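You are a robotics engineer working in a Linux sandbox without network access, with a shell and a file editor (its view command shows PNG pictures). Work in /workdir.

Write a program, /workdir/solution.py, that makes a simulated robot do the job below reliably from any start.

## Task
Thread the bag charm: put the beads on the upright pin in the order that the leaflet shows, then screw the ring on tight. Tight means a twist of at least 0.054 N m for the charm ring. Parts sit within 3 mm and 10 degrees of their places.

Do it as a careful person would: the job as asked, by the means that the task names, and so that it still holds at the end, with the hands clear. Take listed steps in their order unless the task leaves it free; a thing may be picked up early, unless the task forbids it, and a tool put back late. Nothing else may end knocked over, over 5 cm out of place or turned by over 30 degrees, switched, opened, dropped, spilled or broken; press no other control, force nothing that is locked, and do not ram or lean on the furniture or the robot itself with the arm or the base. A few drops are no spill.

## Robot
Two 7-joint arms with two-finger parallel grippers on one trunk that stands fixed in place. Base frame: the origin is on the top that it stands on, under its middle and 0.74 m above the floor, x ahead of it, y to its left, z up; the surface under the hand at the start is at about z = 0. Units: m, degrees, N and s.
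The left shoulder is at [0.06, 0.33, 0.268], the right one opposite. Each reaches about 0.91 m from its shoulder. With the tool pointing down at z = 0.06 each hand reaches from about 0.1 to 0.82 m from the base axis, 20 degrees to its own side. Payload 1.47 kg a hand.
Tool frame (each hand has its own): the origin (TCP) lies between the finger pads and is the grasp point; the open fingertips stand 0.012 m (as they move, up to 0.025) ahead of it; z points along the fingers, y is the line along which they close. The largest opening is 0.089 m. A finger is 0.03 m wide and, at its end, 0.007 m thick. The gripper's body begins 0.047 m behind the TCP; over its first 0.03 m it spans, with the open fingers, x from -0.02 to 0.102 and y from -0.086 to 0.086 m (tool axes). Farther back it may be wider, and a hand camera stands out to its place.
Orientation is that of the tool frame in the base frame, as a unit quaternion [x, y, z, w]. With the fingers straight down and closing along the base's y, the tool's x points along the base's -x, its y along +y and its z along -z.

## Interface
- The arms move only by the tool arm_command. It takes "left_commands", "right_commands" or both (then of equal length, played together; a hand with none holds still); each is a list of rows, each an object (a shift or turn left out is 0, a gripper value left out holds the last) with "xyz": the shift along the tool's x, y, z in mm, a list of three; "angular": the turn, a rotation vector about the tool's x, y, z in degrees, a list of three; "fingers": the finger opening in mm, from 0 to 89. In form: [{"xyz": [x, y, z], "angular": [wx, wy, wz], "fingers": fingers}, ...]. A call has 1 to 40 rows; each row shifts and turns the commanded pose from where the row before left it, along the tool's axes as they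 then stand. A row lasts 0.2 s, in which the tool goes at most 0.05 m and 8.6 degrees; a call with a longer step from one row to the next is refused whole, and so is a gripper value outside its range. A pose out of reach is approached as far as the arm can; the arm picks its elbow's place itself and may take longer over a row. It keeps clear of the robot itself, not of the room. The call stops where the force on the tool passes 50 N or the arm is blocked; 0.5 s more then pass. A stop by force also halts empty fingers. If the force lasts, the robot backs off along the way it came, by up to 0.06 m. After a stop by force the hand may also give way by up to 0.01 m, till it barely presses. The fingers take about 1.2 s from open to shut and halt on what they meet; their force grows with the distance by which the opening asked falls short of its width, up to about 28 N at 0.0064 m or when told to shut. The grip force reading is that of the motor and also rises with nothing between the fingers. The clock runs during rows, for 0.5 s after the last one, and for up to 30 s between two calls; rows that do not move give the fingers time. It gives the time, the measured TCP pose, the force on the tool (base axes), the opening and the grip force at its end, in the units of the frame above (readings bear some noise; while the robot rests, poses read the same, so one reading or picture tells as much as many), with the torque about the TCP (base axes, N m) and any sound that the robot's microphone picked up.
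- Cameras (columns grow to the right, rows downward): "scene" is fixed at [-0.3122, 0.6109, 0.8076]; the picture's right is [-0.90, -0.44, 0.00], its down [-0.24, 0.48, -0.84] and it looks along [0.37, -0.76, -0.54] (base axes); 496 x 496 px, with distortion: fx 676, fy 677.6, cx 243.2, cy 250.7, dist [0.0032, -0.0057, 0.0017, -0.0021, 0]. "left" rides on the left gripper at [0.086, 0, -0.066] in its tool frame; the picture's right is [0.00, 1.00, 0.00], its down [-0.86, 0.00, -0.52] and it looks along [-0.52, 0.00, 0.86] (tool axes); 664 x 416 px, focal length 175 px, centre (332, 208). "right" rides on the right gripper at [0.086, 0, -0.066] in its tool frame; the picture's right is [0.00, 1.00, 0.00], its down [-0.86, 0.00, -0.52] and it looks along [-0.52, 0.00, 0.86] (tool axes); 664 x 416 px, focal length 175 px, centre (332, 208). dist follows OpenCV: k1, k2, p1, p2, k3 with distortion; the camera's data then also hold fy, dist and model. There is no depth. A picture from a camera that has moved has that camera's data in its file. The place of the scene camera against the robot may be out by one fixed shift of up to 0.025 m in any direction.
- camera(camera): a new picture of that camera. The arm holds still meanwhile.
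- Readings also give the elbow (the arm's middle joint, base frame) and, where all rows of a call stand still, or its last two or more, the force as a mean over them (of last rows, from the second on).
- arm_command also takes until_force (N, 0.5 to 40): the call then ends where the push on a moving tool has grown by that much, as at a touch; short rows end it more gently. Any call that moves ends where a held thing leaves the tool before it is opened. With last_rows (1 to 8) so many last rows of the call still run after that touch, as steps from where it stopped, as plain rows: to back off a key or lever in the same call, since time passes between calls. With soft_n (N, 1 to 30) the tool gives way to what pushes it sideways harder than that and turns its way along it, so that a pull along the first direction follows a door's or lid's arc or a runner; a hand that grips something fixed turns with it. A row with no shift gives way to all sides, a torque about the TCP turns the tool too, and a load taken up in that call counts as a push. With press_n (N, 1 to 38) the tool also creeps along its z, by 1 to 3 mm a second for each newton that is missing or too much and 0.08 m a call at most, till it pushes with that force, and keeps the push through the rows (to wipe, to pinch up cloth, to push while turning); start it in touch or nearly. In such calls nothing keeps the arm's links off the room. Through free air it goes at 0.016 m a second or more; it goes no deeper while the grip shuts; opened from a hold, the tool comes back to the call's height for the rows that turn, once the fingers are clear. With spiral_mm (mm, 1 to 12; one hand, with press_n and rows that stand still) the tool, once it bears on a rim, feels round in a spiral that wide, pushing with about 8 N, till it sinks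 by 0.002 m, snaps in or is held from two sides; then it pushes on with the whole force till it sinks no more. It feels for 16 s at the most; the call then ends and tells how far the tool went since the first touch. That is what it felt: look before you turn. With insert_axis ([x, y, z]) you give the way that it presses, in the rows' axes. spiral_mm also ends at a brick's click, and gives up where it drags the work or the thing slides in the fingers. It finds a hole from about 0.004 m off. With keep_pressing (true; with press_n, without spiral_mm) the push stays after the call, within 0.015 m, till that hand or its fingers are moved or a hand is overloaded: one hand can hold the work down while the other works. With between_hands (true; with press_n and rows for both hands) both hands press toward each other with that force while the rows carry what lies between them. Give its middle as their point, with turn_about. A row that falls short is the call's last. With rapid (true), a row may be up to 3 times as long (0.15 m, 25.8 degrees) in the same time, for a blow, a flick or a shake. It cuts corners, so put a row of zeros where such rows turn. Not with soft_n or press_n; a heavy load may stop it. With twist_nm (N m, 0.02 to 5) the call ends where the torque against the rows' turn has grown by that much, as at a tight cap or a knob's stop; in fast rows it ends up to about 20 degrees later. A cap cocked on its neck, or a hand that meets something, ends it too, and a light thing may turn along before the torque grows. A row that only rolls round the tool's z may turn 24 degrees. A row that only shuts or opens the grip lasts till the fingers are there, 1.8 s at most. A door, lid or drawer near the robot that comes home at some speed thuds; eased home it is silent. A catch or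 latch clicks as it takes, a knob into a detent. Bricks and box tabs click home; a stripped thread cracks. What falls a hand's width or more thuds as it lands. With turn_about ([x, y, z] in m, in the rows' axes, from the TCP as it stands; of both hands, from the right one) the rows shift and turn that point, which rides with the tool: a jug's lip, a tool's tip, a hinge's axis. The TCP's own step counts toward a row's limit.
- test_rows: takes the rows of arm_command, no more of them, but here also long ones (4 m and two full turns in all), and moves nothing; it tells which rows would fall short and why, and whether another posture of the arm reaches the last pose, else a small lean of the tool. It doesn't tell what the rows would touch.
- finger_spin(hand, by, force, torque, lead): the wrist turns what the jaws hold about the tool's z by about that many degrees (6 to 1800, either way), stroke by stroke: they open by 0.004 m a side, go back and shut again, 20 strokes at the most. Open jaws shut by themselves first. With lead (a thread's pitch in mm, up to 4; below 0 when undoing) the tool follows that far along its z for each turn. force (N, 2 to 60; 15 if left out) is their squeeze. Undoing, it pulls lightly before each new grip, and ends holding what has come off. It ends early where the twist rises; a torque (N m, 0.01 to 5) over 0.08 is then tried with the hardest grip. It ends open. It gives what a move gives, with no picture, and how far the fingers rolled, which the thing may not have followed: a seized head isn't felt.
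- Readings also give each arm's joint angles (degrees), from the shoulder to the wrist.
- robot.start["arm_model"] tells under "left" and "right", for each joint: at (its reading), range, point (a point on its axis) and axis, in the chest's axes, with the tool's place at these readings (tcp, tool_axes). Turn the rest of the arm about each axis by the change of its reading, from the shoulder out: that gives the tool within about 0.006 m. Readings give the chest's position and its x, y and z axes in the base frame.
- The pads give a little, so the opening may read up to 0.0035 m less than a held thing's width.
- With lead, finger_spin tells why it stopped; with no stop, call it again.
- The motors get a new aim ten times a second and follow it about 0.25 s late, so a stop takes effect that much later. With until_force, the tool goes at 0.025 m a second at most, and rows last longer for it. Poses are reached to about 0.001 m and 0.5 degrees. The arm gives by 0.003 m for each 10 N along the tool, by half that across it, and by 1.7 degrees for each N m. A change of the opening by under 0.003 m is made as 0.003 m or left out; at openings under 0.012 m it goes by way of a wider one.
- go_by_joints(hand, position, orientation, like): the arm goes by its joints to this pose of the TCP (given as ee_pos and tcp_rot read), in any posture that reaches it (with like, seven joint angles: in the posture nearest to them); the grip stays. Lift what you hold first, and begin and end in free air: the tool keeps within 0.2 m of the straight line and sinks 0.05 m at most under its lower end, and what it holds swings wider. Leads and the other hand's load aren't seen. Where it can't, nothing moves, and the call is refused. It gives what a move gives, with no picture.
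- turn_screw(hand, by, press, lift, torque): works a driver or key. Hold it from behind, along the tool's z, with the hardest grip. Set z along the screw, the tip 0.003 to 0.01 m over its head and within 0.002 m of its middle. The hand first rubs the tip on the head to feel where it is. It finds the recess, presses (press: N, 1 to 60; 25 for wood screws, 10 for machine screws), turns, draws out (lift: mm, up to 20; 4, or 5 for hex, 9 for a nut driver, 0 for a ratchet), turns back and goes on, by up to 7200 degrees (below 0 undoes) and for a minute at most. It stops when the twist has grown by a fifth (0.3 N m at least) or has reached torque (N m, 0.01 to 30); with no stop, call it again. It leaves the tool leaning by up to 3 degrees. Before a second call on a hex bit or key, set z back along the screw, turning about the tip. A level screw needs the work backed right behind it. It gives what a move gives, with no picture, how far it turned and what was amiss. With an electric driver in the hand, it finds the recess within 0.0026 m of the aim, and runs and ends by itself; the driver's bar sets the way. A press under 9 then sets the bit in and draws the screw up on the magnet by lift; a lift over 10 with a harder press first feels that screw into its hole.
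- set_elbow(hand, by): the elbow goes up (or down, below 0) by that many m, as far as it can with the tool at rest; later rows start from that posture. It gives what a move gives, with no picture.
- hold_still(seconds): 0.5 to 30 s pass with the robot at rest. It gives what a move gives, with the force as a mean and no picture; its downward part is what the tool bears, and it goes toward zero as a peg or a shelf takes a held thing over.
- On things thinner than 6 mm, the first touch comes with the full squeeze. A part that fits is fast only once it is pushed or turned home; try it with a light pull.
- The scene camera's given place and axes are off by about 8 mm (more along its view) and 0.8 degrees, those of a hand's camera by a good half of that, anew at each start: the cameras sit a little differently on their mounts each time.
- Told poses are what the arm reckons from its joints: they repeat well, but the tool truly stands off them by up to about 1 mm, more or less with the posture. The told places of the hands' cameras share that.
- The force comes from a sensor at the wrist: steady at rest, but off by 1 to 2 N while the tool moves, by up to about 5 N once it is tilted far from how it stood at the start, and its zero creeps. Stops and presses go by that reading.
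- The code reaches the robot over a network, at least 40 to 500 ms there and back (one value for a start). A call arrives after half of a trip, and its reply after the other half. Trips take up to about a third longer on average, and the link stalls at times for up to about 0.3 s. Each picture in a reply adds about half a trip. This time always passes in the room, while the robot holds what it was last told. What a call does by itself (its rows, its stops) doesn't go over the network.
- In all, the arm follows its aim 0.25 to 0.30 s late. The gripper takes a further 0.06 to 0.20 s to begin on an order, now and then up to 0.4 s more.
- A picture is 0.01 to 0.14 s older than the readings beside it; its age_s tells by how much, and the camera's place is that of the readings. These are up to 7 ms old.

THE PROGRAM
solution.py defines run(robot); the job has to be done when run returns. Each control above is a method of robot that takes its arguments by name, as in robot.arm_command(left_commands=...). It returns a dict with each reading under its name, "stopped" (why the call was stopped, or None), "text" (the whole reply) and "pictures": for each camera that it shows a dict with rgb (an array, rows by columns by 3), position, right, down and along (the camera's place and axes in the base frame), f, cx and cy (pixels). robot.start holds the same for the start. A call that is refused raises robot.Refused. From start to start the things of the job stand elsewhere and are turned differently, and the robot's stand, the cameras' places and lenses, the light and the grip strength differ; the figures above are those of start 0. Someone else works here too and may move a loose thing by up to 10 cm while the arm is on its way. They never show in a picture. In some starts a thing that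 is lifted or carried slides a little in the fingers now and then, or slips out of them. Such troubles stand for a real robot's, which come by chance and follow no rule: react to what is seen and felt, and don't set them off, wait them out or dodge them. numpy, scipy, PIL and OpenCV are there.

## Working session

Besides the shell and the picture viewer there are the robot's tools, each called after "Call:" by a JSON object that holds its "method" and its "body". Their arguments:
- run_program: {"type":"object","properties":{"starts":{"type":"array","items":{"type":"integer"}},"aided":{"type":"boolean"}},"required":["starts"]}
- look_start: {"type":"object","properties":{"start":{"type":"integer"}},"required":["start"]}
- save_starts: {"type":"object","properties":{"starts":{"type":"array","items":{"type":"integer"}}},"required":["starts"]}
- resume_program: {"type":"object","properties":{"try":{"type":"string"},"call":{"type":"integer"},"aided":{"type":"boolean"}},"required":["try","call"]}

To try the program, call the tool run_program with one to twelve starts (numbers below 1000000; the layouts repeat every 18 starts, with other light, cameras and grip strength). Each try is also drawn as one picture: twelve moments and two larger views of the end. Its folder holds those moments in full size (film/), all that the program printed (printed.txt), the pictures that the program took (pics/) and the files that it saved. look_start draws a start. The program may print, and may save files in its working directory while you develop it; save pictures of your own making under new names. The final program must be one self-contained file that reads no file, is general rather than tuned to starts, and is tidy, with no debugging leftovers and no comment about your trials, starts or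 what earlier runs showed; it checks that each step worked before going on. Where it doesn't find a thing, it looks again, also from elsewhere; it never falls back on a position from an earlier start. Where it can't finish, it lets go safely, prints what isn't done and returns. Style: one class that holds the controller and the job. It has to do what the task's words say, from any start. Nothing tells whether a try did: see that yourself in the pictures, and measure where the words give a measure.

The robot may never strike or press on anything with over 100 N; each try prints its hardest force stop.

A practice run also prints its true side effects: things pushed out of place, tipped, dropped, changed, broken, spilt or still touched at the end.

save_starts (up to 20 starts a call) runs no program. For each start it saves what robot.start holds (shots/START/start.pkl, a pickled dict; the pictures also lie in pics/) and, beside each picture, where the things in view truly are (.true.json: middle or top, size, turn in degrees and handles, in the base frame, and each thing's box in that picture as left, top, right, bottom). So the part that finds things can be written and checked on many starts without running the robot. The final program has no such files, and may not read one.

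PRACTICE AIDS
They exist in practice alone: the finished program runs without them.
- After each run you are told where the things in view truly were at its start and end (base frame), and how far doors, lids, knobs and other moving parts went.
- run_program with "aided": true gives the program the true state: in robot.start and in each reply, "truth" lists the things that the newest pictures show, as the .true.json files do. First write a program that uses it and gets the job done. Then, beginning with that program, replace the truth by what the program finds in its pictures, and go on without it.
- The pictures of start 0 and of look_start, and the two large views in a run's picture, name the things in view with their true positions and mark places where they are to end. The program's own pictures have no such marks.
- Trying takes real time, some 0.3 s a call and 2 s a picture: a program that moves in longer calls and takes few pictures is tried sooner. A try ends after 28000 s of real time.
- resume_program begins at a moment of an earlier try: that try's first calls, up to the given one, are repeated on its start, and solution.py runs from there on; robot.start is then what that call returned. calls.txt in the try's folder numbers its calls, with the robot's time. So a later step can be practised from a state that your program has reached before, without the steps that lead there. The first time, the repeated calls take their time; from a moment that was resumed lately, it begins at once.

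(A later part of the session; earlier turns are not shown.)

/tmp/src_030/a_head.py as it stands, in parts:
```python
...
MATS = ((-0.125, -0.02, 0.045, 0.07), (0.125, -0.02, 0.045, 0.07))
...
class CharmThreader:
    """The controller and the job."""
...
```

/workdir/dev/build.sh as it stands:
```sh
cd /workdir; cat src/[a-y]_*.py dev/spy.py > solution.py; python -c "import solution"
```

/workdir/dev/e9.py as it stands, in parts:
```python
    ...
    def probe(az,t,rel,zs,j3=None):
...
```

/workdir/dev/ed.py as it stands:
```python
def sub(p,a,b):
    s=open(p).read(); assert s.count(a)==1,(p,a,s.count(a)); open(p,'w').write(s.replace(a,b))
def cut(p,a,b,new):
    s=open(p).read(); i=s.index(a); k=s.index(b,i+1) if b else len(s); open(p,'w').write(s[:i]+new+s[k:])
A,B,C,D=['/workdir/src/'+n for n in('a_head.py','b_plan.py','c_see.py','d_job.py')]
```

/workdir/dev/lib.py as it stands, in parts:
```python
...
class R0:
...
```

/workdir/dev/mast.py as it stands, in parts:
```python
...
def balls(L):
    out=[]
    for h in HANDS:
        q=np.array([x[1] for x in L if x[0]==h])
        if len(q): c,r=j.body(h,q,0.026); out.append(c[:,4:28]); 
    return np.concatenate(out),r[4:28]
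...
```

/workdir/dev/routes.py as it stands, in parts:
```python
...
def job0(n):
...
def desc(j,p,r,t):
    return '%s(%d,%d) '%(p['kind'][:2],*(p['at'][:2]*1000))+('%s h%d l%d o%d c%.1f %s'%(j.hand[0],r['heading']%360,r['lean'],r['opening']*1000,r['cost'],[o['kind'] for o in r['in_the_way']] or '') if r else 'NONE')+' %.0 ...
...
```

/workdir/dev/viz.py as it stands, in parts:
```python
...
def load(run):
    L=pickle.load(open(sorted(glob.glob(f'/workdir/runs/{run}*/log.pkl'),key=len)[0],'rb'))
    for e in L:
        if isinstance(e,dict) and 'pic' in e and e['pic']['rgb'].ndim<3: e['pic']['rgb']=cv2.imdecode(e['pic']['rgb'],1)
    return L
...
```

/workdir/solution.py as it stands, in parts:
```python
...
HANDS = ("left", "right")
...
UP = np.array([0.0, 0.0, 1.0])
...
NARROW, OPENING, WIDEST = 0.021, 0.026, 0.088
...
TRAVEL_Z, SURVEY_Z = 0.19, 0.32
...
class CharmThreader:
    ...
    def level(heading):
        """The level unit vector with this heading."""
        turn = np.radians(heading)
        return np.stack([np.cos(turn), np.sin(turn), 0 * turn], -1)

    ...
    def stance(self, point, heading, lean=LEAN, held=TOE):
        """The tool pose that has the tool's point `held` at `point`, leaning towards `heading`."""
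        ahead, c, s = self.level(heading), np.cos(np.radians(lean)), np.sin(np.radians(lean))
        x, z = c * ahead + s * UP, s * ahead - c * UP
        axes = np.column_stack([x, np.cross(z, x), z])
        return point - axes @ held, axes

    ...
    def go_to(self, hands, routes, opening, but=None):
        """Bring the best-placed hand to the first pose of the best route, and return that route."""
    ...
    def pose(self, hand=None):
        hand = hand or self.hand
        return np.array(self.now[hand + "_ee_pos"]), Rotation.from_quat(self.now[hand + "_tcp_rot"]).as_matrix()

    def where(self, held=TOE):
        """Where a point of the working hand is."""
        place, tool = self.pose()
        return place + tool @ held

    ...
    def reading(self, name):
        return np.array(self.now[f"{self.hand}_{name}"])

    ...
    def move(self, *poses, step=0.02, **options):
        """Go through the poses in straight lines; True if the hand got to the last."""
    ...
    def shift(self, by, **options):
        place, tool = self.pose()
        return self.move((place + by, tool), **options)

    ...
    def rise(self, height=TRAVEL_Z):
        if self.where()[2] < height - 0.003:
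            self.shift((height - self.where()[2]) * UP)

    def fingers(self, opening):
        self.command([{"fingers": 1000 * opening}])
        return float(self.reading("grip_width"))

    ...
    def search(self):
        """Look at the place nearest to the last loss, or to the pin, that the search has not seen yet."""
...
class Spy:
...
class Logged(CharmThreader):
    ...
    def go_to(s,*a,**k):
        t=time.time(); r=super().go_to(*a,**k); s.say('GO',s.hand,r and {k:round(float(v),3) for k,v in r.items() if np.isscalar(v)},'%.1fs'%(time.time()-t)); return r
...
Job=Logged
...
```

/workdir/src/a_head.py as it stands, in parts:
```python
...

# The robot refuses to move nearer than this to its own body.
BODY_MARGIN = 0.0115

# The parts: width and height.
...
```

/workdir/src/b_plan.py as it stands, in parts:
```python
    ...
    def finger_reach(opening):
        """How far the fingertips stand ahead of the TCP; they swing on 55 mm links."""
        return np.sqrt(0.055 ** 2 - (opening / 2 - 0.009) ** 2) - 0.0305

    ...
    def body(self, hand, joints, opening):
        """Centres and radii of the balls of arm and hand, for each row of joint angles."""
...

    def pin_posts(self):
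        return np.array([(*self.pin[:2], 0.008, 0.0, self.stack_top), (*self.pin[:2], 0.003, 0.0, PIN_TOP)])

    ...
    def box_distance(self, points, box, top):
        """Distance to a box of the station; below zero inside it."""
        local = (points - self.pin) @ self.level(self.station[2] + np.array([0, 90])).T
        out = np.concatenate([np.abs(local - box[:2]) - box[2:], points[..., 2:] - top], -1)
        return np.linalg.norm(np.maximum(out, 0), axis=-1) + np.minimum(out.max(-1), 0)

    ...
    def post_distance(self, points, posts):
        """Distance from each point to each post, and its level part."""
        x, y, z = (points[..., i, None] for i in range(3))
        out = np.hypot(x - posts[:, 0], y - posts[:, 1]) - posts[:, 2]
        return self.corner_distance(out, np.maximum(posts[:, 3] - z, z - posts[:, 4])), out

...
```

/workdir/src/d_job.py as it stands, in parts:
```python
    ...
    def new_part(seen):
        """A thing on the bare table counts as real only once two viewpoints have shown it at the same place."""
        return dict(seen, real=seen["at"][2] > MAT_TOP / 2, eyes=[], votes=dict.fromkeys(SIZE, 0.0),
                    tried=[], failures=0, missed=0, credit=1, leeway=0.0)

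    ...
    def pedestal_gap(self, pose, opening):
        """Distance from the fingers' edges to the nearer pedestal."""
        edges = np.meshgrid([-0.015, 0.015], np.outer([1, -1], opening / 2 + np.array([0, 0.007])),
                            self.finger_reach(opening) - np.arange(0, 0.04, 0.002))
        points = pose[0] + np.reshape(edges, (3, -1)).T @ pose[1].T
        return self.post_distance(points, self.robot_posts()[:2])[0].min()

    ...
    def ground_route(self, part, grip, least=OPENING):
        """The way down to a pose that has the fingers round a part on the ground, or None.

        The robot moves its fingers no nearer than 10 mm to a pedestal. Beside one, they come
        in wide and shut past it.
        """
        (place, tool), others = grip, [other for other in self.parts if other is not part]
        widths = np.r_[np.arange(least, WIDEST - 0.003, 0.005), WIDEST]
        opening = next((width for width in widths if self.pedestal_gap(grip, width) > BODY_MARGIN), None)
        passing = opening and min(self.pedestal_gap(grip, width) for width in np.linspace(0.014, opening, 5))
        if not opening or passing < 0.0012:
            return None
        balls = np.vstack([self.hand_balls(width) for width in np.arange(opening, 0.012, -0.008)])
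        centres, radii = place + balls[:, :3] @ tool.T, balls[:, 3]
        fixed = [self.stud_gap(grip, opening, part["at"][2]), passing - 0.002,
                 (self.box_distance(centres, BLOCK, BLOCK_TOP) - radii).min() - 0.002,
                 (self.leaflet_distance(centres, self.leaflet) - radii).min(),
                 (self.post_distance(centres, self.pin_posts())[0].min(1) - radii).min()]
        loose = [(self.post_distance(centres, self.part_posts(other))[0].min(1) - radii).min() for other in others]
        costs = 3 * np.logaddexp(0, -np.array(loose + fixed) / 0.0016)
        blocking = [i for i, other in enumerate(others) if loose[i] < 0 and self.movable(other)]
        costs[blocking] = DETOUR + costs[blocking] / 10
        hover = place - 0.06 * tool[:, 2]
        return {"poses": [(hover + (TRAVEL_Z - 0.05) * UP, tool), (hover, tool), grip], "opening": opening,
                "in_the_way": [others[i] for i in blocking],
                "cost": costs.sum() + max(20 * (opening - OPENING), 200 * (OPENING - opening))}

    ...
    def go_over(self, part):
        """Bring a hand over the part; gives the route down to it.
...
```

Call:
{"method": "run_program", "body": {"starts": [44], "aided": true}}

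```text
start 44: the program ran to its end; ended at 231 s after 384 calls; force stops 0; side effects: none; picture: runs/031_start44/film.png
truly, at the start (base frame, m): gold flat bead middle [0.217, -0.146, 0.01], turned -84.0 degrees; teal round bead middle [0.109, -0.402, 0.013], turned -103.0 degrees; white round bead middle [0.122, -0.137, 0.013], turned -111.0 degrees; pink square bead middle [0.217, -0.453, 0.013], turned -98.0 degrees; purple round bead middle [0.113, -0.185, 0.013], turned -105.0 degrees; white round bead middle [0.153, -0.408, 0.013], turned -81.0 degrees; red round bead middle [0.186, -0.159, 0.013], turned -92.0 degrees; gold flat bead middle [0.117, -0.438, 0.01], turned -86.0 degrees; charm ring middle [0.202, -0.404, 0.022], turned -93.0 degrees; pink gift box right front ear middle [0.047, -0.776, 0.002], turned to -0.0 degrees (shut 90.0, open 0.0); powder compact middle [0.086, -0.62, 0.009], turned -90.0 degrees; pink gift box wall top middle [0.156, -0.743, 0.002], turned to -0.0 degrees (shut 90.0, open 0.0); pink gift box inner wall middle [0.156, -0.713, 0.002], turned to -0.0 degrees (shut 90.0, open 0.0); pink gift box front wall middle [0.156, -0.774, 0.002], turned to -0.0 degrees (shut 90.0, open 0.0); bag charm leaflet middle [0.445, -0.269, 0.133], turned -93.0 degrees; pink gift box right side middle [0.047, -0.868, 0.002], turned to -0.0 degrees (shut 90.0, open 0.0)
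truly, at the end (base frame, m): gold flat bead middle [0.217, -0.146, 0.01], turned -84.0 degrees; teal round bead middle [0.109, -0.402, 0.013], turned -103.0 degrees; white round bead middle [0.122, -0.137, 0.013], turned -111.0 degrees; pink square bead middle [0.217, -0.453, 0.013], turned -98.0 degrees; purple round bead middle [0.113, -0.185, 0.013], turned -105.0 degrees; white round bead middle [0.153, -0.408, 0.013], turned -81.0 degrees; red round bead middle [0.186, -0.159, 0.013], turned -92.0 degrees; gold flat bead middle [0.117, -0.438, 0.01], turned -86.0 degrees; charm ring middle [0.202, -0.404, 0.022], turned -93.0 degrees; black round bead middle [0.156, -0.19, 0.013], turned -90.0 degrees; charm pin middle [0.176, -0.29, 0.073], turned -90.0 degrees; yellow square bead middle [0.156, -0.44, 0.013], turned -90.0 degrees; bag charm leaflet middle [0.445, -0.269, 0.133], turned -93.0 degrees
truly, parts that move: pink gift box right front ear turns from 90 (shut) to 0 (open) degrees: -0 at the start, -0 to -0 on the way, -0 at the end; pink gift box wall top turns from 90 (shut) to 0 (open) degrees: -0 at the start, -0 to -0 on the way, -0 at the end; pink gift box inner wall turns from 90 (shut) to 0 (open) degrees: -0 at the start, -0 to -0 on the way, -0 at the end; pink gift box front wall turns from 90 (shut) to 0 (open) degrees: -0 at the start, -0 to -0 on the way, -0 at the end; pink gift box right side turns from 90 (shut) to 0 (open) degrees: -0 at the start, -0 to -0 on the way, -0 at the end; pink gift box left front ear turns from 90 (shut) to 0 (open) degrees: -0 at the start, -0 to -0 on the way, -0 at the end
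4.0, 94.0, 88.0, 73.0]
150 r [58.0, 62.5, 86.5, 91.0, 91.0, 91.0, 80.5, 73.0]
135 r [58.0, 58.0, 83.5, 88.0, 88.0, 88.0, 80.5, 71.5]
right hand would fall short: row 32, 33, 34, 35, 36, 37, 38, 39, 40 (row 32: the arm would meet the robot's body; short by 0.004 m and 0.0 degrees; no clear posture reaches the last pose from here) {'stopped': None, 'right hand would fall short': "row 32, 33, 34, 35, 36, 37, 38, 39, 40 (row 32: the arm would meet the robot's body; short by 0.004 m and 0.0 degrees; no clear posture reaches the last pose from here)", 'truth': [{'name': 'gold flat bead', 'centre': [0.217, -0.146, 0.01], 'size': [0.014, 0.013, 0.008], 'yaw': -84.0, 'tilt': 0, 'foot_top_z': [0.006, 0.014]}, {'name': 'teal round bead', 'centre': [0.109, -0.402, 0.013], 'size': [0.016, 0.015, 0.014], 'yaw': -103.0, 'tilt': 0, 'foot_top_z': [0.006, 0.02]}, {'name': 'white round bead', 'centre': [0.122, -0.137, 0.013], 'size': [0.016, 0.015, 0.014], 'yaw': -111.0, 'tilt': 0, 'foot_top_z': [0.006, 0.02]}, {'name': 'pink square bead', 'centre': [0.217, -0.453, 0.013], 'size': [0.013, 0.013, 0.013], 'yaw': -98.0, 'tilt': 0, 'foot_top_z': [0.006, 0.019]}, {'name': 'purple round bead', 'centre': [0.113, -0.185, 0.013], 'size': [0.016, 0.015, 0.014], 'yaw': -105.0, 'tilt': 0, 'foot_top_z': [0.006, 0.02]}, {'name': 'white round bead', 'centre': [0.153, -0.408, 0.013], 'size': [0.016, 0.015, 0.014], 'yaw': -81.0, 'tilt': 0, 'foot_top_z': [0.006, 0.02]}, {'name': 'red round bead', 'centre': [0.186, -0.159, 0.013], 'size': [0.016, 0.015, 0.014], 'yaw': -92.0, 'tilt': 0, 'foot_top_z': [0.006, 0.02]}, {'name': 'gold flat bead', 'centre': [0.117, -0.438, 0.01], 'size': [0.014, 0.013, 0.008], 'yaw': -86.0, 'tilt': 0, 'foot_top_z': [0.006, 0.014]}, {'name': 'charm ring', 'centre': [0.202, -0.404,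 0.022], 'size': [0.023, 0.014, 0.033], 'yaw': -93.0, 'tilt': 0, 'foot_top_z': [0.006, 0.039]}, {'name': 'black round bead', 'centre': [0.156, -0.19, 0.013], 'size': [0.016, 0.015, 0.014], 'yaw': -90.0, 'tilt': 0, 'foot_top_z': [0.006, 0.02]}, {'name': 'charm pin', 'centre': [0.176, -0.29, 0.073], 'size': [0.022, 0.01, 0.134], 'yaw': -90.0, 'tilt': 0, 'foot_top_z': [0.006, 0.14]}, {'name': 'yellow square bead', 'centre': [0.156, -0.44, 0.013], 'size': [0.013, 0.013, 0.013], 'yaw': -90.0, 'tilt': 0, 'foot_top_z': [0.006, 0.019]}, {'name': 'bag charm leaflet', 'centre': [0.445, -0.269, 0.133], 'size': [0.42, 0.193, 0.265], 'yaw': -93.0, 'tilt': 0, 'foot_top_z': [0.0, 0.265]}], 'pictures': {}}
```

```bash
cd /workdir; cut -c1-120 runs/031_start44/printed.txt | head -25
```

```text
120 r [58.0, 58.0, 79.0, 82.0, 82.0, 82.0, 70.0, 70.0]
105 r [None, None, None, None, None, None, None, None]
90 l [None, None, None, None, None, None, 65.5, 74.5]
75 l [58.0, 58.0, 70.0, 71.5, 71.5, 71.5, 62.5, 62.5]
60 l [58.0, 58.0, 67.0, 74.5, 74.5, 74.5, 64.0, 64.0]
45 l [58.0, 58.0, 76.0, 79.0, 79.0, 79.0, 67.0, 67.0]
30 l [58.0, 58.0, 80.5, 82.0, 82.0, 82.0, 70.0, 70.0]
15 l [58.0, 58.0, 79.0, 83.5, 83.5, 83.5, 71.5, 71.5]
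0 r [58.0, 58.0, 80.5, 83.5, 83.5, 83.5, 71.5, 71.5]
-15 r [58.0, 58.0, 77.5, 82.0, 82.0, 82.0, 73.0, 73.0]
-30 r [58.0, 58.0, 76.0, 80.5, 80.5, 80.5, 73.0, 73.0]
-45 r [58.0, 58.0, 74.5, 79.0, 79.0, 79.0, 71.5, 71.5]
-60 r [58.0, 58.0, 71.5, 76.0, 76.0, 76.0, 70.0, 70.0]
-75 r [58.0, 58.0, 68.5, 71.5, 71.5, 71.5, 68.5, 68.5]
-90 r [58.0, 58.0, 64.0, 67.0, 67.0, 67.0, 65.5, 65.5]
-105 r [58.0, 58.0, 67.0, 71.5, 71.5, 71.5, 62.5, 62.5]
-120 r [58.0, 58.0, 74.5, 77.5, 77.5, 77.5, 65.5, 64.0]
-135 r [58.0, 58.0, 80.5, 83.5, 83.5, 83.5, 71.5, 67.0]
-150 r [58.0, 58.0, 83.5, 89.5, 89.5, 89.5, 83.5, 68.5]
-165 r [58.0, 62.5, 88.0, 91.0, 91.0, 91.0, 80.5, 70.0]
-180 r [58.0, 62.5, 88.0, 92.5, 92.5, 92.5, 88.0, 73.0]
165 r [58.0, 61.0, 86.5, 94.0, 94.0, 94.0, 88.0, 73.0]
150 r [58.0, 62.5, 86.5, 91.0, 91.0, 91.0, 80.5, 73.0]
135 r [58.0, 58.0, 83.5, 88.0, 88.0, 88.0, 80.5, 71.5]
right hand would fall short: row 32, 33, 34, 35, 36, 37, 38, 39, 40 (row 32: the arm would meet the robot's body; short 
```

```bash
cd /workdir; cat > dev/e14.py <<'E'

import re
def run(robot):
    j=Job(Spy(robot)); j.station=np.array([0.176,-0.29,-90.]); j.leaflet=np.array([0.347,-0.264,-93.])
    for j.hand in HANDS: j.rise(SURVEY_Z); j.fingers(OPENING)
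    base=np.array([0.06,-0.33,0]); D=[]
    for az,hand in ((75,'left'),(45,'left'),(15,'left'),(-15,'right'),(-60,'right'),(-90,'right'),(-120,'right'),(-165,'right'),(150,'right'),(120,'right')):
        u=j.level(az)
        routes=[{'cost':abs(t)/30+abs(a)/30,'poses':[j.stance(base+r*j.level(az+a)+z*UP,az+180+t,l)]} for r in (0.13,0.16,0.2) for z in (0.19,) for t in (-30,0,30) for a in (-20,0,20) for l in (45,)]
        if not j.go_to([hand],routes,OPENING): print(az,'none'); continue
        for w in (0.026,0.07):
            w=j.fingers(w); p,R0=j.pose(); out=[]
            for lean,z in ((45,0.001),(55,0.001),(66,0.001),(66,0.007),(66,0.03)):
                p1,R=j.stance(base+u*0.125+z*UP,az+180,lean)
                rows=[{'xyz':(R0.T@(p1+0.03*u-p)*1000).tolist(),'angular':np.degrees(Rotation.from_matrix(R0.T@R).as_rotvec()).tolist()},{'xyz':(-R.T@u*30).tolist()}]+[{'xyz':(-R.T@u*2.5).tolist()}]*36
                r=robot.test_rows(**{j.hand+'_commands':rows}); m=re.search(r'\(row (\d+): ([^;]*); short by ([\d.]+)',r['text'])
                if m and int(m.group(1))>2 and 'body' in m.group(2):
                    d=0.0025*(int(m.group(1))-2)-float(m.group(3)); out.append(round(125-1000*d,1)); D.append(('test',az,lean,z,w,p1-d*u,R))
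                else: out.append(None)
            print(az,hand[0],w,out)
        j.fingers(OPENING)
        if az in (-120,120,-165):
            for lean in (45,66):
                j.move(j.stance(base+u*0.14+0.06*UP,az+180,lean),until_force=5)
                j.move(j.stance(base+u*0.125+0.002*UP,az+180,lean),until_force=4,step=0.005)
                j.move(j.stance(base+u*0.075+0.002*UP,az+180,lean),until_force=4,step=0.002)
                print('  real',lean,np.linalg.norm((j.where()-base)[:2]),j.where()[2],j.now['stopped']); D.append(('real',az,lean,0.002,float(j.reading('grip_width')),*j.pose()))
                j.shift(0.03*u); j.shift(0.06*UP)
            j.rise()
    pickle.dump(D,open('probe.pkl','wb'))
E
sh dev/build.sh; cat dev/e14.py >> solution.py
```

```text
(no output)
```

Call:
{"method": "run_program", "body": {"starts": [44], "aided": true}}

```text
start 44: the program ran to its end; ended at 235 s after 186 calls; force stops 0; side effects: none; picture: runs/032_start44/film.png
truly, at the start (base frame, m): gold flat bead middle [0.217, -0.146, 0.01], turned -84.0 degrees; teal round bead middle [0.109, -0.402, 0.013], turned -103.0 degrees; white round bead middle [0.122, -0.137, 0.013], turned -111.0 degrees; pink square bead middle [0.217, -0.453, 0.013], turned -98.0 degrees; purple round bead middle [0.113, -0.185, 0.013], turned -105.0 degrees; white round bead middle [0.153, -0.408, 0.013], turned -81.0 degrees; red round bead middle [0.186, -0.159, 0.013], turned -92.0 degrees; gold flat bead middle [0.117, -0.438, 0.01], turned -86.0 degrees; charm ring middle [0.202, -0.404, 0.022], turned -93.0 degrees; pink gift box right front ear middle [0.047, -0.776, 0.002], turned to -0.0 degrees (shut 90.0, open 0.0); powder compact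 middle [0.086, -0.62, 0.009], turned -90.0 degrees; pink gift box wall top middle [0.156, -0.743, 0.002], turned to -0.0 degrees (shut 90.0, open 0.0); pink gift box inner wall middle [0.156, -0.713, 0.002], turned to -0.0 degrees (shut 90.0, open 0.0); pink gift box front wall middle [0.156, -0.774, 0.002], turned to -0.0 degrees (shut 90.0, open 0.0); bag charm leaflet middle [0.445, -0.269, 0.133], turned -93.0 degrees; pink gift box right side middle [0.047, -0.868, 0.002], turned to -0.0 degrees (shut 90.0, open 0.0)
truly, at the end (base frame, m): gold flat bead middle [0.217, -0.146, 0.01], turned -84.0 degrees; teal round bead middle [0.109, -0.402, 0.013], turned -103.0 degrees; white round bead middle [0.122, -0.137, 0.013], turned -111.0 degrees; pink square bead middle [0.217, -0.453, 0.013], turned -98.0 degrees; purple round bead middle [0.113, -0.185, 0.013], turned -105.0 degrees; white round bead middle [0.153, -0.408, 0.013], turned -81.0 degrees; red round bead middle [0.186, -0.159, 0.013], turned -92.0 degrees; gold flat bead middle [0.117, -0.438, 0.01], turned -86.0 degrees; charm ring middle [0.202, -0.404, 0.022], turned -93.0 degrees; black round bead middle [0.156, -0.19, 0.013], turned -90.0 degrees; charm pin middle [0.176, -0.29, 0.073], turned -90.0 degrees; yellow square bead middle [0.156, -0.44, 0.013], turned -90.0 degrees; bag charm leaflet middle [0.445, -0.269, 0.133], turned -93.0 degrees
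truly, parts that move: pink gift box right front ear turns from 90 (shut) to 0 (open) degrees: -0 at the start, -0 to -0 on the way, -0 at the end; pink gift box wall top turns from 90 (shut) to 0 (open) degrees: -0 at the start, -0 to -0 on the way, -0 at the end; pink gift box inner wall turns from 90 (shut) to 0 (open) degrees: -0 at the start, -0 to -0 on the way, -0 at the end; pink gift box front wall turns from 90 (shut) to 0 (open) degrees: -0 at the start, -0 to -0 on the way, -0 at the end; pink gift box right side turns from 90 (shut) to 0 (open) degrees: -0 at the start, -0 to -0 on the way, -0 at the end; pink gift box left front ear turns from 90 (shut) to 0 (open) degrees: -0 at the start, -0 to -0 on the way, -0 at the end
75 l 0.0256 [83.0, 77.5, 75.0, 85.0, 85.0]
75 l 0.0699 [80.5, None, 72.5, 76.5, 76.5]
45 l 0.0256 [91.5, 86.5, 83.0, 92.5, 93.0]
45 l 0.0696 [87.5, 81.5, 79.0, 82.5, 82.5]
15 l 0.026 [94.0, 89.0, 85.5, 95.0, 95.5]
15 l 0.0705 [87.5, 81.5, 78.0, 81.5, 82.5]
-15 r 0.026 [96.5, 91.5, 89.0, 97.5, 97.5]
-15 r 0.0696 [90.0, 85.0, 82.5, 85.0, 85.0]
-60 r 0.0264 [87.5, 82.5, 79.0, 89.0, 89.0]
-60 r 0.0696 [86.5, 79.0, 76.5, 80.0, 80.0]
-90 r 0.026 [None, None, None, None, None]
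-90 r 0.0705 [None, None, None, None, None]
-120 r 0.026 [None, None, None, None, None]
-120 r 0.0699 [None, None, None, None, None]
  real 45 0.10145946109222471 0.01684797956070714 None
  real 66 0.11428580961984254 0.06806625989323946 None
-165 r 0.026 [104.0, 100.0, 96.5, 106.5, 106.5]
-165 r 0.0699 [99.0, 95.0, 91.5, 95.0, 95.0]
  real 45 0.10437860794513591 0.0015652839122716755 None
  real 66 0.09807296939037133 0.0020252572304991327 None
150 r 0.0264 [101.5, 97.5, 93.0, 104.0, 105.0]
150 r 0.0705 [97.5, 92.5, 89.0, 94.0, 94.0]
120 r 0.026 [94.0, 89.0, 86.5, 95.5, 95.5]
120 r 0.0699 [92.5, 88.0, 85.5, 88.0, 88.0]
  real 45 0.09382049025678457 0.001544484188896078 None
  real 66 0.08926425685126027 0.0021793189684492717 None
```

```bash
cd /workdir; cut -c1-120 runs/032_start44/printed.txt | head -12
```

```text
75 l 0.0256 [83.0, 77.5, 75.0, 85.0, 85.0]
75 l 0.0699 [80.5, None, 72.5, 76.5, 76.5]
45 l 0.0256 [91.5, 86.5, 83.0, 92.5, 93.0]
45 l 0.0696 [87.5, 81.5, 79.0, 82.5, 82.5]
15 l 0.026 [94.0, 89.0, 85.5, 95.0, 95.5]
15 l 0.0705 [87.5, 81.5, 78.0, 81.5, 82.5]
-15 r 0.026 [96.5, 91.5, 89.0, 97.5, 97.5]
-15 r 0.0696 [90.0, 85.0, 82.5, 85.0, 85.0]
-60 r 0.0264 [87.5, 82.5, 79.0, 89.0, 89.0]
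-60 r 0.0696 [86.5, 79.0, 76.5, 80.0, 80.0]
-90 r 0.026 [None, None, None, None, None]
-90 r 0.0705 [None, None, None, None, None]
```

```bash
cd /workdir/dev; export OMP_NUM_THREADS=1 OPENBLAS_NUM_THREADS=1; cat > /tmp/f.py <<'E'
import sys; sys.path.insert(0,'/workdir/dev')
from lib import *
D=pickle.load(open('/workdir/runs/032_start44/probe.pkl','rb')); D=[d for d in D if not(d[0]=='real' and d[1]==-120)]
j=CharmThreader(R0(8)); print(j.arm['right']['point'][0], j.arm['left']['point'][0])
def pts(d):
    w=d[4]; e=np.meshgrid([-0.015, 0.015], np.outer([1, -1], w / 2 + np.array([0, 0.0035,0.007])), j.finger_reach(w) - np.arange(0, 0.04, 0.001))
    return d[5]+np.reshape(e,(3,-1)).T@d[6].T
P=[pts(d) for d in D]
def dist(x):
    posts=np.array([(0.06+x[0],-0.33,x[2],x[4],0.09),(0.06-x[1],-0.33,x[3],x[5],0.09)])
    return np.array([j.post_distance(p,posts)[0].min() for p in P])
print('old',np.percentile([j.pedestal_gap(d[5:7],d[4]) for d in D if abs(d[1])<90],[0,25,50,75,100])*1000)
r=optimize.least_squares(lambda x:dist(x)-0.01,[0.018,0.027,0.058,0.058,0.038,0.038]); print(r.x*1000); 
for d,v in zip(D,dist(r.x)*1000): print('%s%d/%d/%d/%d:%.1f'%(d[0][0],d[1],d[2],d[3]*1000,d[4]*1000,v),end=' ')
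E
python /tmp/f.py
```

```text
[ 0.06  -0.33   0.268] [0.06  0.33  0.268]
old [3.381 4.991 5.653 6.208 7.586]
[17.136 23.247 58.651 62.446 38.496 38.916]
t75/45/1/25:10.6 t75/55/1/25:9.0 t75/66/1/25:9.1 t75/66/7/25:10.6 t75/66/30/25:9.8 t75/45/1/69:10.7 t75/66/1/69:9.5 t75/66/7/69:9.8 t75/66/30/69:9.7 t45/45/1/25:11.2 t45/55/1/25:9.8 t45/66/1/25:9.2 t45/66/7/25:10.5 t45/66/30/25:10.2 t45/45/1/69:11.2 t45/55/1/69:9.3 t45/66/1/69:9.6 t45/66/7/69:9.4 t45/66/30/69:9.3 t15/45/1/26:10.2 t15/55/1/26:9.0 t15/66/1/26:8.7 t15/66/7/26:9.2 t15/66/30/26:8.8 t15/45/1/70:10.6 t15/55/1/70:8.9 t15/66/1/70:8.7 t15/66/7/70:7.9 t15/66/30/70:8.7 t-15/45/1/26:12.0 t-15/55/1/26:10.4 t-15/66/1/26:10.1 t-15/66/7/26:11.5 t-15/66/30/26:10.8 t-15/45/1/69:12.1 t-15/55/1/69:10.7 t-15/66/1/69:11.1 t-15/66/7/69:10.6 t-15/66/30/69:10.5 t-60/45/1/26:10.9 t-60/55/1/26:9.5 t-60/66/1/26:9.1 t-60/66/7/26:10.5 t-60/66/30/26:9.7 t-60/45/1/69:12.3 t-60/55/1/69:9.3 t-60/66/1/69:9.7 t-60/66/7/69:9.6 t-60/66/30/69:9.4 t-165/45/1/26:10.6 t-165/55/1/26:9.9 t-165/66/1/26:9.5 t-165/66/7/26:10.8 t-165/66/30/26:9.9 t-165/45/1/69:11.2 t-165/55/1/69:10.5 t-165/66/1/69:10.3 t-165/66/7/69:10.1 t-165/66/30/69:9.9 r-165/45/2/26:10.4 r-165/66/2/26:9.2 t150/45/1/26:10.2 t150/55/1/26:9.6 t150/66/1/26:8.9 t150/66/7/26:10.4 t150/66/30/26:10.4 t150/45/1/70:10.3 t150/55/1/70:9.2 t150/66/1/70:9.1 t150/66/7/70:9.5 t150/66/30/70:9.3 t120/45/1/26:10.9 t120/55/1/26:9.6 t120/66/1/26:9.7 t120/66/7/26:10.4 t120/66/30/26:9.4 t120/45/1/69:11.0 t120/55/1/69:10.0 t120/66/1/69:10.4 t120/66/7/69:9.4 t120/66/30/69:9.2 r120/45/2/26:10.5 r120/66/2/26:9.7 
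```

```bash
cd /workdir; export OMP_NUM_THREADS=1 OPENBLAS_NUM_THREADS=1; cat dev/routes.py; cat dev/fake.py | head -30; grep -n "robot_posts\|BODY_MARGIN\|pedestal_gap" src/*.py; cd dev; time python routes.py 2>&1 | tail -20
```

```text
exec(open('/workdir/dev/lib.py').read())
from multiprocessing import Pool
ORDER=['gold','teal','white','pink','purple','white','red','gold','ring']
class Kin(R0):
    class Refused(Exception): pass
    def go_by_joints(s,hand,position,orientation,like):
        return {'stopped':None,hand+'_joint angles':like,hand+'_ee_pos':position,hand+'_tcp_rot':orientation}
def job0(n):
    j=CharmThreader(Kin(n)); T=truth0(n); j.station=station0(n).astype(float); j.leaflet=leaf_truth(T); j.needed=ORDER
    if j.leaflet is None: j.leaflet=np.array({0:[0.321,-0.29,-90],3:[0.308,-0.21,-71]}.get(n,[0.30,-0.22,-90]))
    j.parts=[j.new_part(dict(kind=t['kind'],yaw=t['yaw'],tilt=0,sure=True,at=np.r_[t['at'][:2],j.ground_at(t['at'])])) for t in tparts(T)]
    if len(j.parts)<11:
        for k,p in (('black',(-0.1,-0.02)),('yellow',(0.15,-0.02))): j.parts.append(j.new_part(dict(kind=k,yaw=0,tilt=0,at=j.placed(np.array([*p,MAT_TOP]),j.station)[0])))
    for h in HANDS: j.now[h+'_grip_width']=OPENING
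    j.hand='left'
    return j
def desc(j,p,r,t):
    return '%s(%d,%d) '%(p['kind'][:2],*(p['at'][:2]*1000))+('%s h%d l%d o%d c%.1f %s'%(j.hand[0],r['heading']%360,r['lean'],r['opening']*1000,r['cost'],[o['kind'] for o in r['in_the_way']] or '') if r else 'NONE')+' %.0fs'%(time.time()-t)
def one(n):
    j=job0(n); out=[]
    j.threaders=[hand for hand in HANDS if j.plans(hand,j.thread_routes("white"),OPENING)]
    for k in ORDER:
        if not any(p['kind']==k for p in j.parts): continue
        j.search=lambda:None; p=j.choose(k); t=time.time(); r=j.go_over(p)
        if not r or r['cost']>2: out.append(desc(j,p,r,t))
        if r and r['in_the_way']:
            q=r['in_the_way'][0]; t=time.time(); out.append('>'+desc(j,q,j.go_over(q),t))
        j.parts=[q for q in j.parts if q is not p]
        if not j.go_to([j.hand],j.thread_routes(k),OPENING): out.append('NOTHREAD')
        j.stack_top+=SIZE[k][1]
    return '%d %s '%(n,[h[0] for h in j.threaders])+' | '.join(out)
if __name__=='__main__':
    for s in Pool(2).imap(one,[int(a) for a in sys.argv[1:]] or range(18)): print(s,flush=True)
import sys,pickle,json,numpy as np,os
sys.path.insert(0,'/workdir')
import solution as S
from scipy.spatial.transform import Rotation as Rot
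class Fake:
    class Refused(Exception): pass
    def __init__(s,n):
        s.start=pickle.load(open(f'/workdir/shots/{n}/start.pkl','rb')); th={}
        for c in ['scene','left','right']:
            for t in json.load(open(f'/workdir/shots/{n}/pics/000_{c}.true.json'))['things']:
                if 'centre' in t: th[(t['name'],tuple(t['centre']))]=t
        s.start['truth']=list(th.values()); s.st=dict(s.start,text=''); s.k=S.CharmThreader(s)
    def setq(s,h,q):
        f=s.k.forward(h,q[None]); s.st[h+'_joint angles']=q.tolist(); s.st[h+'_ee_pos']=f['tcp'][0].round(4).tolist(); s.st[h+'_tcp_rot']=Rot.from_matrix(f['tool'][0]).as_quat()
    def go_by_joints(s,hand,position,orientation,like): s.setq(hand,np.array(like)); s.st['stopped']=None; return dict(s.st)
    def camera(s,camera): return dict(pictures=s.start['pictures'],truth=[t for t in s.start['truth'] if s.st[camera+'_grip_width']>0.02])
    def finger_spin(s,**k): return dict(s.st)
    def arm_command(s,until_force=None,**k):
        h='left' if 'left_commands' in k else 'right'; p=np.array(s.st[h+'_ee_pos']); R=Rot.from_quat(s.st[h+'_tcp_rot']).as_matrix(); q=np.array([s.st[h+'_joint angles']]); s.st['stopped']=None
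        for r in k[h+'_commands']:
            p=p+R@np.array(r.get('xyz',[0,0,0]))/1000; R=R@Rot.from_rotvec(r.get('angular',[0,0,0]),degrees=True).as_matrix()
            if 'fingers' in r: s.st[h+'_grip_width']=max(0.0135,r['fingers']/1000)
            q,_=s.k.inverse(h,q,p[None],R[None],4)
            if until_force and (p+R@S.TOE)[2]<0.0062: s.st['stopped']='force'; break
        s.setq(h,q[0]); return dict(s.st)
os.chdir('/tmp')
for n in sys.argv[1:]:
    S.run(Fake(int(n))); os.system('grep -v "^  " /tmp/trace.txt | grep -v "held off" | sed "s/np.float64//g; s/np.int64//g"')
src/a_head.py:39:BODY_MARGIN = 0.0115
src/b_plan.py:100:    def robot_posts(self):
src/b_plan.py:155:        z, (robot, beside) = centres[..., 2], self.post_distance(centres, self.robot_posts())
src/b_plan.py:156:        robot = robot.min(-1) - BODY_MARGIN * (radii > 0.01)
src/c_see.py:92:        balls = [(x, y, z, 0.046) for x, y in self.robot_posts()[2:4, :2] for z in np.arange(0.03, 0.3, 0.03)]
src/c_see.py:236:        posts, _ = self.post_distance(line, np.vstack([self.robot_posts(), self.pin_posts()]))
src/d_job.py:115:                            & (self.post_distance(places, self.robot_posts())[1].min(1) > 0)]
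src/d_job.py:157:    def pedestal_gap(self, pose, opening):
src/d_job.py:162:        return self.post_distance(points, self.robot_posts()[:2])[0].min()
src/d_job.py:185:        opening = next((width for width in widths if self.pedestal_gap(grip, width) > BODY_MARGIN), None)
src/d_job.py:186:        passing = opening and min(self.pedestal_gap(grip, width) for width in np.linspace(0.014, opening, 5))
src/d_job.py:278:        if self.pedestal_gap((place + 0.03 * UP, tool), 0.013) < 0.013:
src/d_job.py:279:            nearest = min(self.robot_posts()[:2, :2], key=lambda post: np.linalg.norm(post - place[:2]))
src/d_job.py:282:            if self.pedestal_gap((place + lift, tool), self.reading("grip_width")) > 0.002:
src/d_job.py:333:        posts = np.vstack([pegs, self.robot_posts() + [0, 0, 0.035, 0, 0]]
0 ['l', 'r'] te(117,-395) r h122 l45 o76 c3.8  1s
1 ['l', 'r'] ri(560,412) l h243 l45 o26 c4.6  0s
2 ['l', 'r'] te(121,-396) r h126 l45 o81 c4.3  1s
3 ['l', 'r'] te(96,-410) r h105 l45 o71 c2.2  1s | wh(146,-390) r h132 l45 o21 c6.0  5s
4 ['l', 'r'] 
5 ['l', 'r'] te(96,-406) r h109 l45 o88 c3.0  1s | wh(164,-396) r h81 l45 o26 c2.9  1s
6 ['l', 'r'] ri(197,-393) r h76 l45 o26 c2.5  1s
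7 ['l', 'r'] te(124,-398) r h125 l45 o71 c9.3 ['white'] 5s | >wh(161,-380) r h86 l45 o21 c1.6  1s | pi(215,-440) r h27 l45 o26 c2.4  1s | re(191,-189) l h240 l45 o26 c2.4  1s
8 ['l', 'r'] te(109,-402) r h122 l45 o88 c3.7  1s
9 ['l', 'r'] te(116,-406) r h116 l45 o26 c3.6  1s | pi(214,-445) r h92 l45 o26 c2.8  1s | ri(198,-387) r h108 l45 o26 c3.5  0s
10 ['l', 'r'] wh(168,-388) r h118 l45 o26 c3.3  1s
11 ['l', 'r'] te(113,-396) r h102 l60 o88 c12.0  5s | wh(153,-378) r h129 l45 o88 c2.0  1s
12 ['l', 'r'] te(112,-401) r h112 l45 o76 c9.7 ['white'] 5s | >wh(148,-387) r h157 l45 o81 c2.2  1s | wh(148,-387) r h157 l45 o81 c2.1  1s | ri(197,-393) r h84 l45 o26 c3.7  0s
13 ['l', 'r'] pi(578,461) l h340 l45 o26 c3.5  1s | ri(567,421) l h241 l45 o26 c2.5  0s
14 ['l', 'r'] te(114,-395) r h121 l45 o81 c11.8 ['white'] 5s | >wh(157,-390) r h194 l32 o26 c7.0  6s | wh(157,-390) r h184 l32 o26 c7.3  5s | ri(190,-384) r h95 l45 o26 c2.7  1s
15 ['l', 'r'] te(117,-399) r h102 l60 o88 c9.8  5s | pi(216,-438) r h155 l45 o26 c2.1  1s | wh(152,-379) r h164 l45 o88 c10.8 ['ring'] 5s | >ri(190,-383) r h98 l45 o26 c1.3  0s
16 ['l', 'r'] te(109,-398) r h105 l45 o88 c13.5 ['white'] 5s | >wh(141,-401) r h103 l45 o26 c2.5  1s
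17 ['l', 'r'] go(198,-139) r h135 l45 o26 c2.2  2s | pi(192,-440) r h26 l45 o26 c2.3  1s | wh(145,-384) r h154 l45 o88 c3.2  1s | ri(187,-395) r h82 l45 o26 c2.3  1s
real	2m25.731s
user	4m40.209s
sys	0m2.737s
```

```bash
cd /workdir; export OMP_NUM_THREADS=1 OPENBLAS_NUM_THREADS=1; cat > /tmp/e.py <<'E'
exec(open('dev/ed.py').read())
sub(A,"""# The robot refuses to move nearer than this to its own body.
BODY_MARGIN = 0.0115
""","""# An arm's pedestal as upright cylinders (ahead of the shoulder, radius, bottom, top).
FLANGE = [(0.0, 0.063, -1, 0.012)]
HOUSING = [(0.017, 0.06, 0.038, 0.1), (-0.023, 0.0635, 0.038, 0.1)]
COLUMN = [(0.0, 0.05, 0.1, 0.2), (0.0, 0.053, 0.2, 0.33)]

# The robot refuses to move nearer than this to its own body, the flanges apart.
BODY_MARGIN = 0.0115
""")
cut(B,"    def robot_posts(self):","    def pin_posts",'''    def pedestal_posts(self, shapes):
        """These shapes on both pedestals, as upright cylinders (x, y, radius, bottom, top)."""
        return np.array([(arm["point"][0, 0] + ahead, arm["point"][0, 1], *shape)
                         for ahead, *shape in shapes for arm in self.arm.values()])

    def robot_posts(self):
        """The pedestals and the mast between them."""
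        mast = [(0.0, 0.0, 0.045, 0.0, 1.5), (0.0, 0.0, 0.07, 0.0, 0.1)]
        return np.vstack([self.pedestal_posts(FLANGE + HOUSING + COLUMN), mast])

''')
sub(C,"""        balls = [(x, y, z, 0.046) for x, y in self.robot_posts()[2:4, :2] for z in np.arange(0.03, 0.3, 0.03)]""",
"""        balls = [(x, y, z, 0.046) for x, y, *_ in self.pedestal_posts(FLANGE) for z in np.arange(0.03, 0.3, 0.03)]""")
sub(D,"self.robot_posts()[:2])[0].min()","self.pedestal_posts(HOUSING))[0].min()")
sub(D,"min(self.robot_posts()[:2, :2], key","min(self.pedestal_posts(FLANGE)[:, :2], key")
sub(D,"""        opening = next((width for width in widths if self.pedestal_gap(grip, width) > BODY_MARGIN), None)
""","""        margin = BODY_MARGIN - part["leeway"] / 4
        opening = next((width for width in widths if self.pedestal_gap(grip, width) > margin), None)
""")
sub(D,"""passing - 0.002,
""","""passing - 0.004,
""")
sub(D,"""        centres, radii = place + balls[:, :3] @ tool.T, balls[:, 3]
        fixed =""","""        centres, radii = place + balls[:, :3] @ tool.T, balls[:, 3]
        posts = np.vstack([self.pin_posts(), self.pedestal_posts(FLANGE)])
        fixed =""")
sub(D,"(self.post_distance(centres, self.pin_posts())[0].min(1) - radii).min()]","(self.post_distance(centres, posts)[0].min(1) - radii).min()]")
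E
python /tmp/e.py; cat > dev/flange.py <<'E'
exec(open('/workdir/dev/routes.py').read().split("if __name__")[0])
def at(az):
    j=job0(8); j.parts=[p for p in j.parts if p['kind'] in('black','yellow','ring','red')]; j.stack_top=0.08
    p=np.array([0.06,-0.33,0])+0.0708*j.level(az)
    if j.box_distance(p,MATS[1],1.0)<0.007: return '%d mat'%az
    part=j.new_part(dict(kind='teal',at=p,tilt=60,yaw=az*7%360,range=0.2,sure=True)); j.parts.append(part); t=time.time()
    r=j.go_over(part)
    return '%d '%az+desc(j,part,r,t)+(' a%.2f'%r['aside'] if r else '')
for s in Pool(2).imap(at,[int(a) for a in sys.argv[1:]] or range(-180,180,15)): print(s,flush=True)
E
cd dev; time python routes.py 2>&1 | tail -20; time python flange.py
```

```text
0 ['l', 'r'] te(117,-395) r h122 l45 o71 c2.8  1s
1 ['l', 'r'] ri(560,412) l h243 l45 o26 c4.6  1s
2 ['l', 'r'] te(121,-396) r h126 l45 o66 c3.0  1s
3 ['l', 'r'] wh(146,-390) r h122 l45 o26 c3.2  1s
4 ['l', 'r'] 
5 ['l', 'r'] te(96,-406) r h119 l45 o88 c4.2  1s | wh(164,-396) r h81 l45 o26 c2.9  1s
6 ['l', 'r'] ri(197,-393) r h76 l45 o26 c2.5  1s
7 ['l', 'r'] pi(215,-440) r h27 l45 o26 c2.4  1s | re(191,-189) l h285 l45 o26 c2.7  1s
8 ['l', 'r'] te(109,-402) r h127 l45 o88 c3.1  1s
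9 ['l', 'r'] pi(214,-445) r h92 l45 o26 c2.8  1s | ri(198,-387) r h108 l45 o26 c3.5  0s
10 ['l', 'r'] wh(168,-388) r h123 l45 o26 c2.9  1s
11 ['l', 'r'] te(113,-396) r h102 l60 o88 c11.2  6s
12 ['l', 'r'] te(112,-401) r h117 l45 o41 c4.6  1s | ri(197,-393) r h84 l45 o26 c3.7  0s
13 ['l', 'r'] pi(578,461) l h340 l45 o26 c3.5  1s | ri(567,421) l h241 l45 o26 c2.5  0s
14 ['l', 'r'] te(114,-395) r h131 l45 o88 c12.6 ['white'] 6s | >wh(157,-390) r h194 l45 o26 c6.7 ['ring'] 6s | wh(157,-390) r h194 l32 o26 c6.6  6s | ri(190,-384) r h95 l45 o26 c2.7  1s
15 ['l', 'r'] te(117,-399) r h122 l45 o36 c3.9  1s | pi(216,-438) r h155 l45 o26 c2.1  1s | wh(152,-379) r h164 l45 o76 c9.8 ['ring'] 6s | >ri(190,-383) r h98 l45 o26 c1.3  1s
16 ['l', 'r'] te(109,-398) r h105 l60 o76 c16.9 ['white'] 6s | >wh(141,-401) r h193 l45 o26 c0.3  1s
17 ['l', 'r'] go(198,-139) r h135 l45 o26 c2.2  2s | pi(192,-440) r h166 l45 o26 c2.2  1s | wh(145,-384) r h159 l45 o88 c2.3  1s | ri(187,-395) r h82 l45 o26 c2.3  1s
-180 te(-10,-330) NONE 14s
-165 te(-8,-348) NONE 14s
-150 te(-1,-365) NONE 14s
-135 te(9,-380) NONE 14s
-120 te(24,-391) r h80 l60 o88 c17.6  14s a0.00
-105 te(41,-398) r h85 l60 o88 c18.0  14s a0.00
-90 te(60,-400) r h90 l60 o88 c20.9  14s a0.02
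-75 te(78,-398) r h95 l66 o88 c21.5  14s a-0.01
-60 mat
-45 mat
-30 mat
-15 te(128,-348) NONE 13s
0 te(130,-330) NONE 13s
15 te(128,-311) NONE 13s
30 te(121,-294) NONE 14s
45 te(110,-279) l h245 l66 o88 c38.9  14s a-0.02
60 te(95,-268) l h250 l66 o76 c15.3  5s a0.00
75 te(78,-261) r h255 l53 o80 c20.2  14s a0.01
90 te(60,-259) NONE 13s
105 te(41,-261) NONE 12s
120 te(24,-268) r h300 l66 o88 c16.1  12s a-0.02
135 te(9,-279) NONE 11s
150 te(-1,-294) NONE 11s
165 te(-8,-311) NONE 11s
real	2m25.880s
user	4m41.416s
sys	0m2.759s

real	2m18.301s
user	4m30.002s
sys	0m0.232s
```

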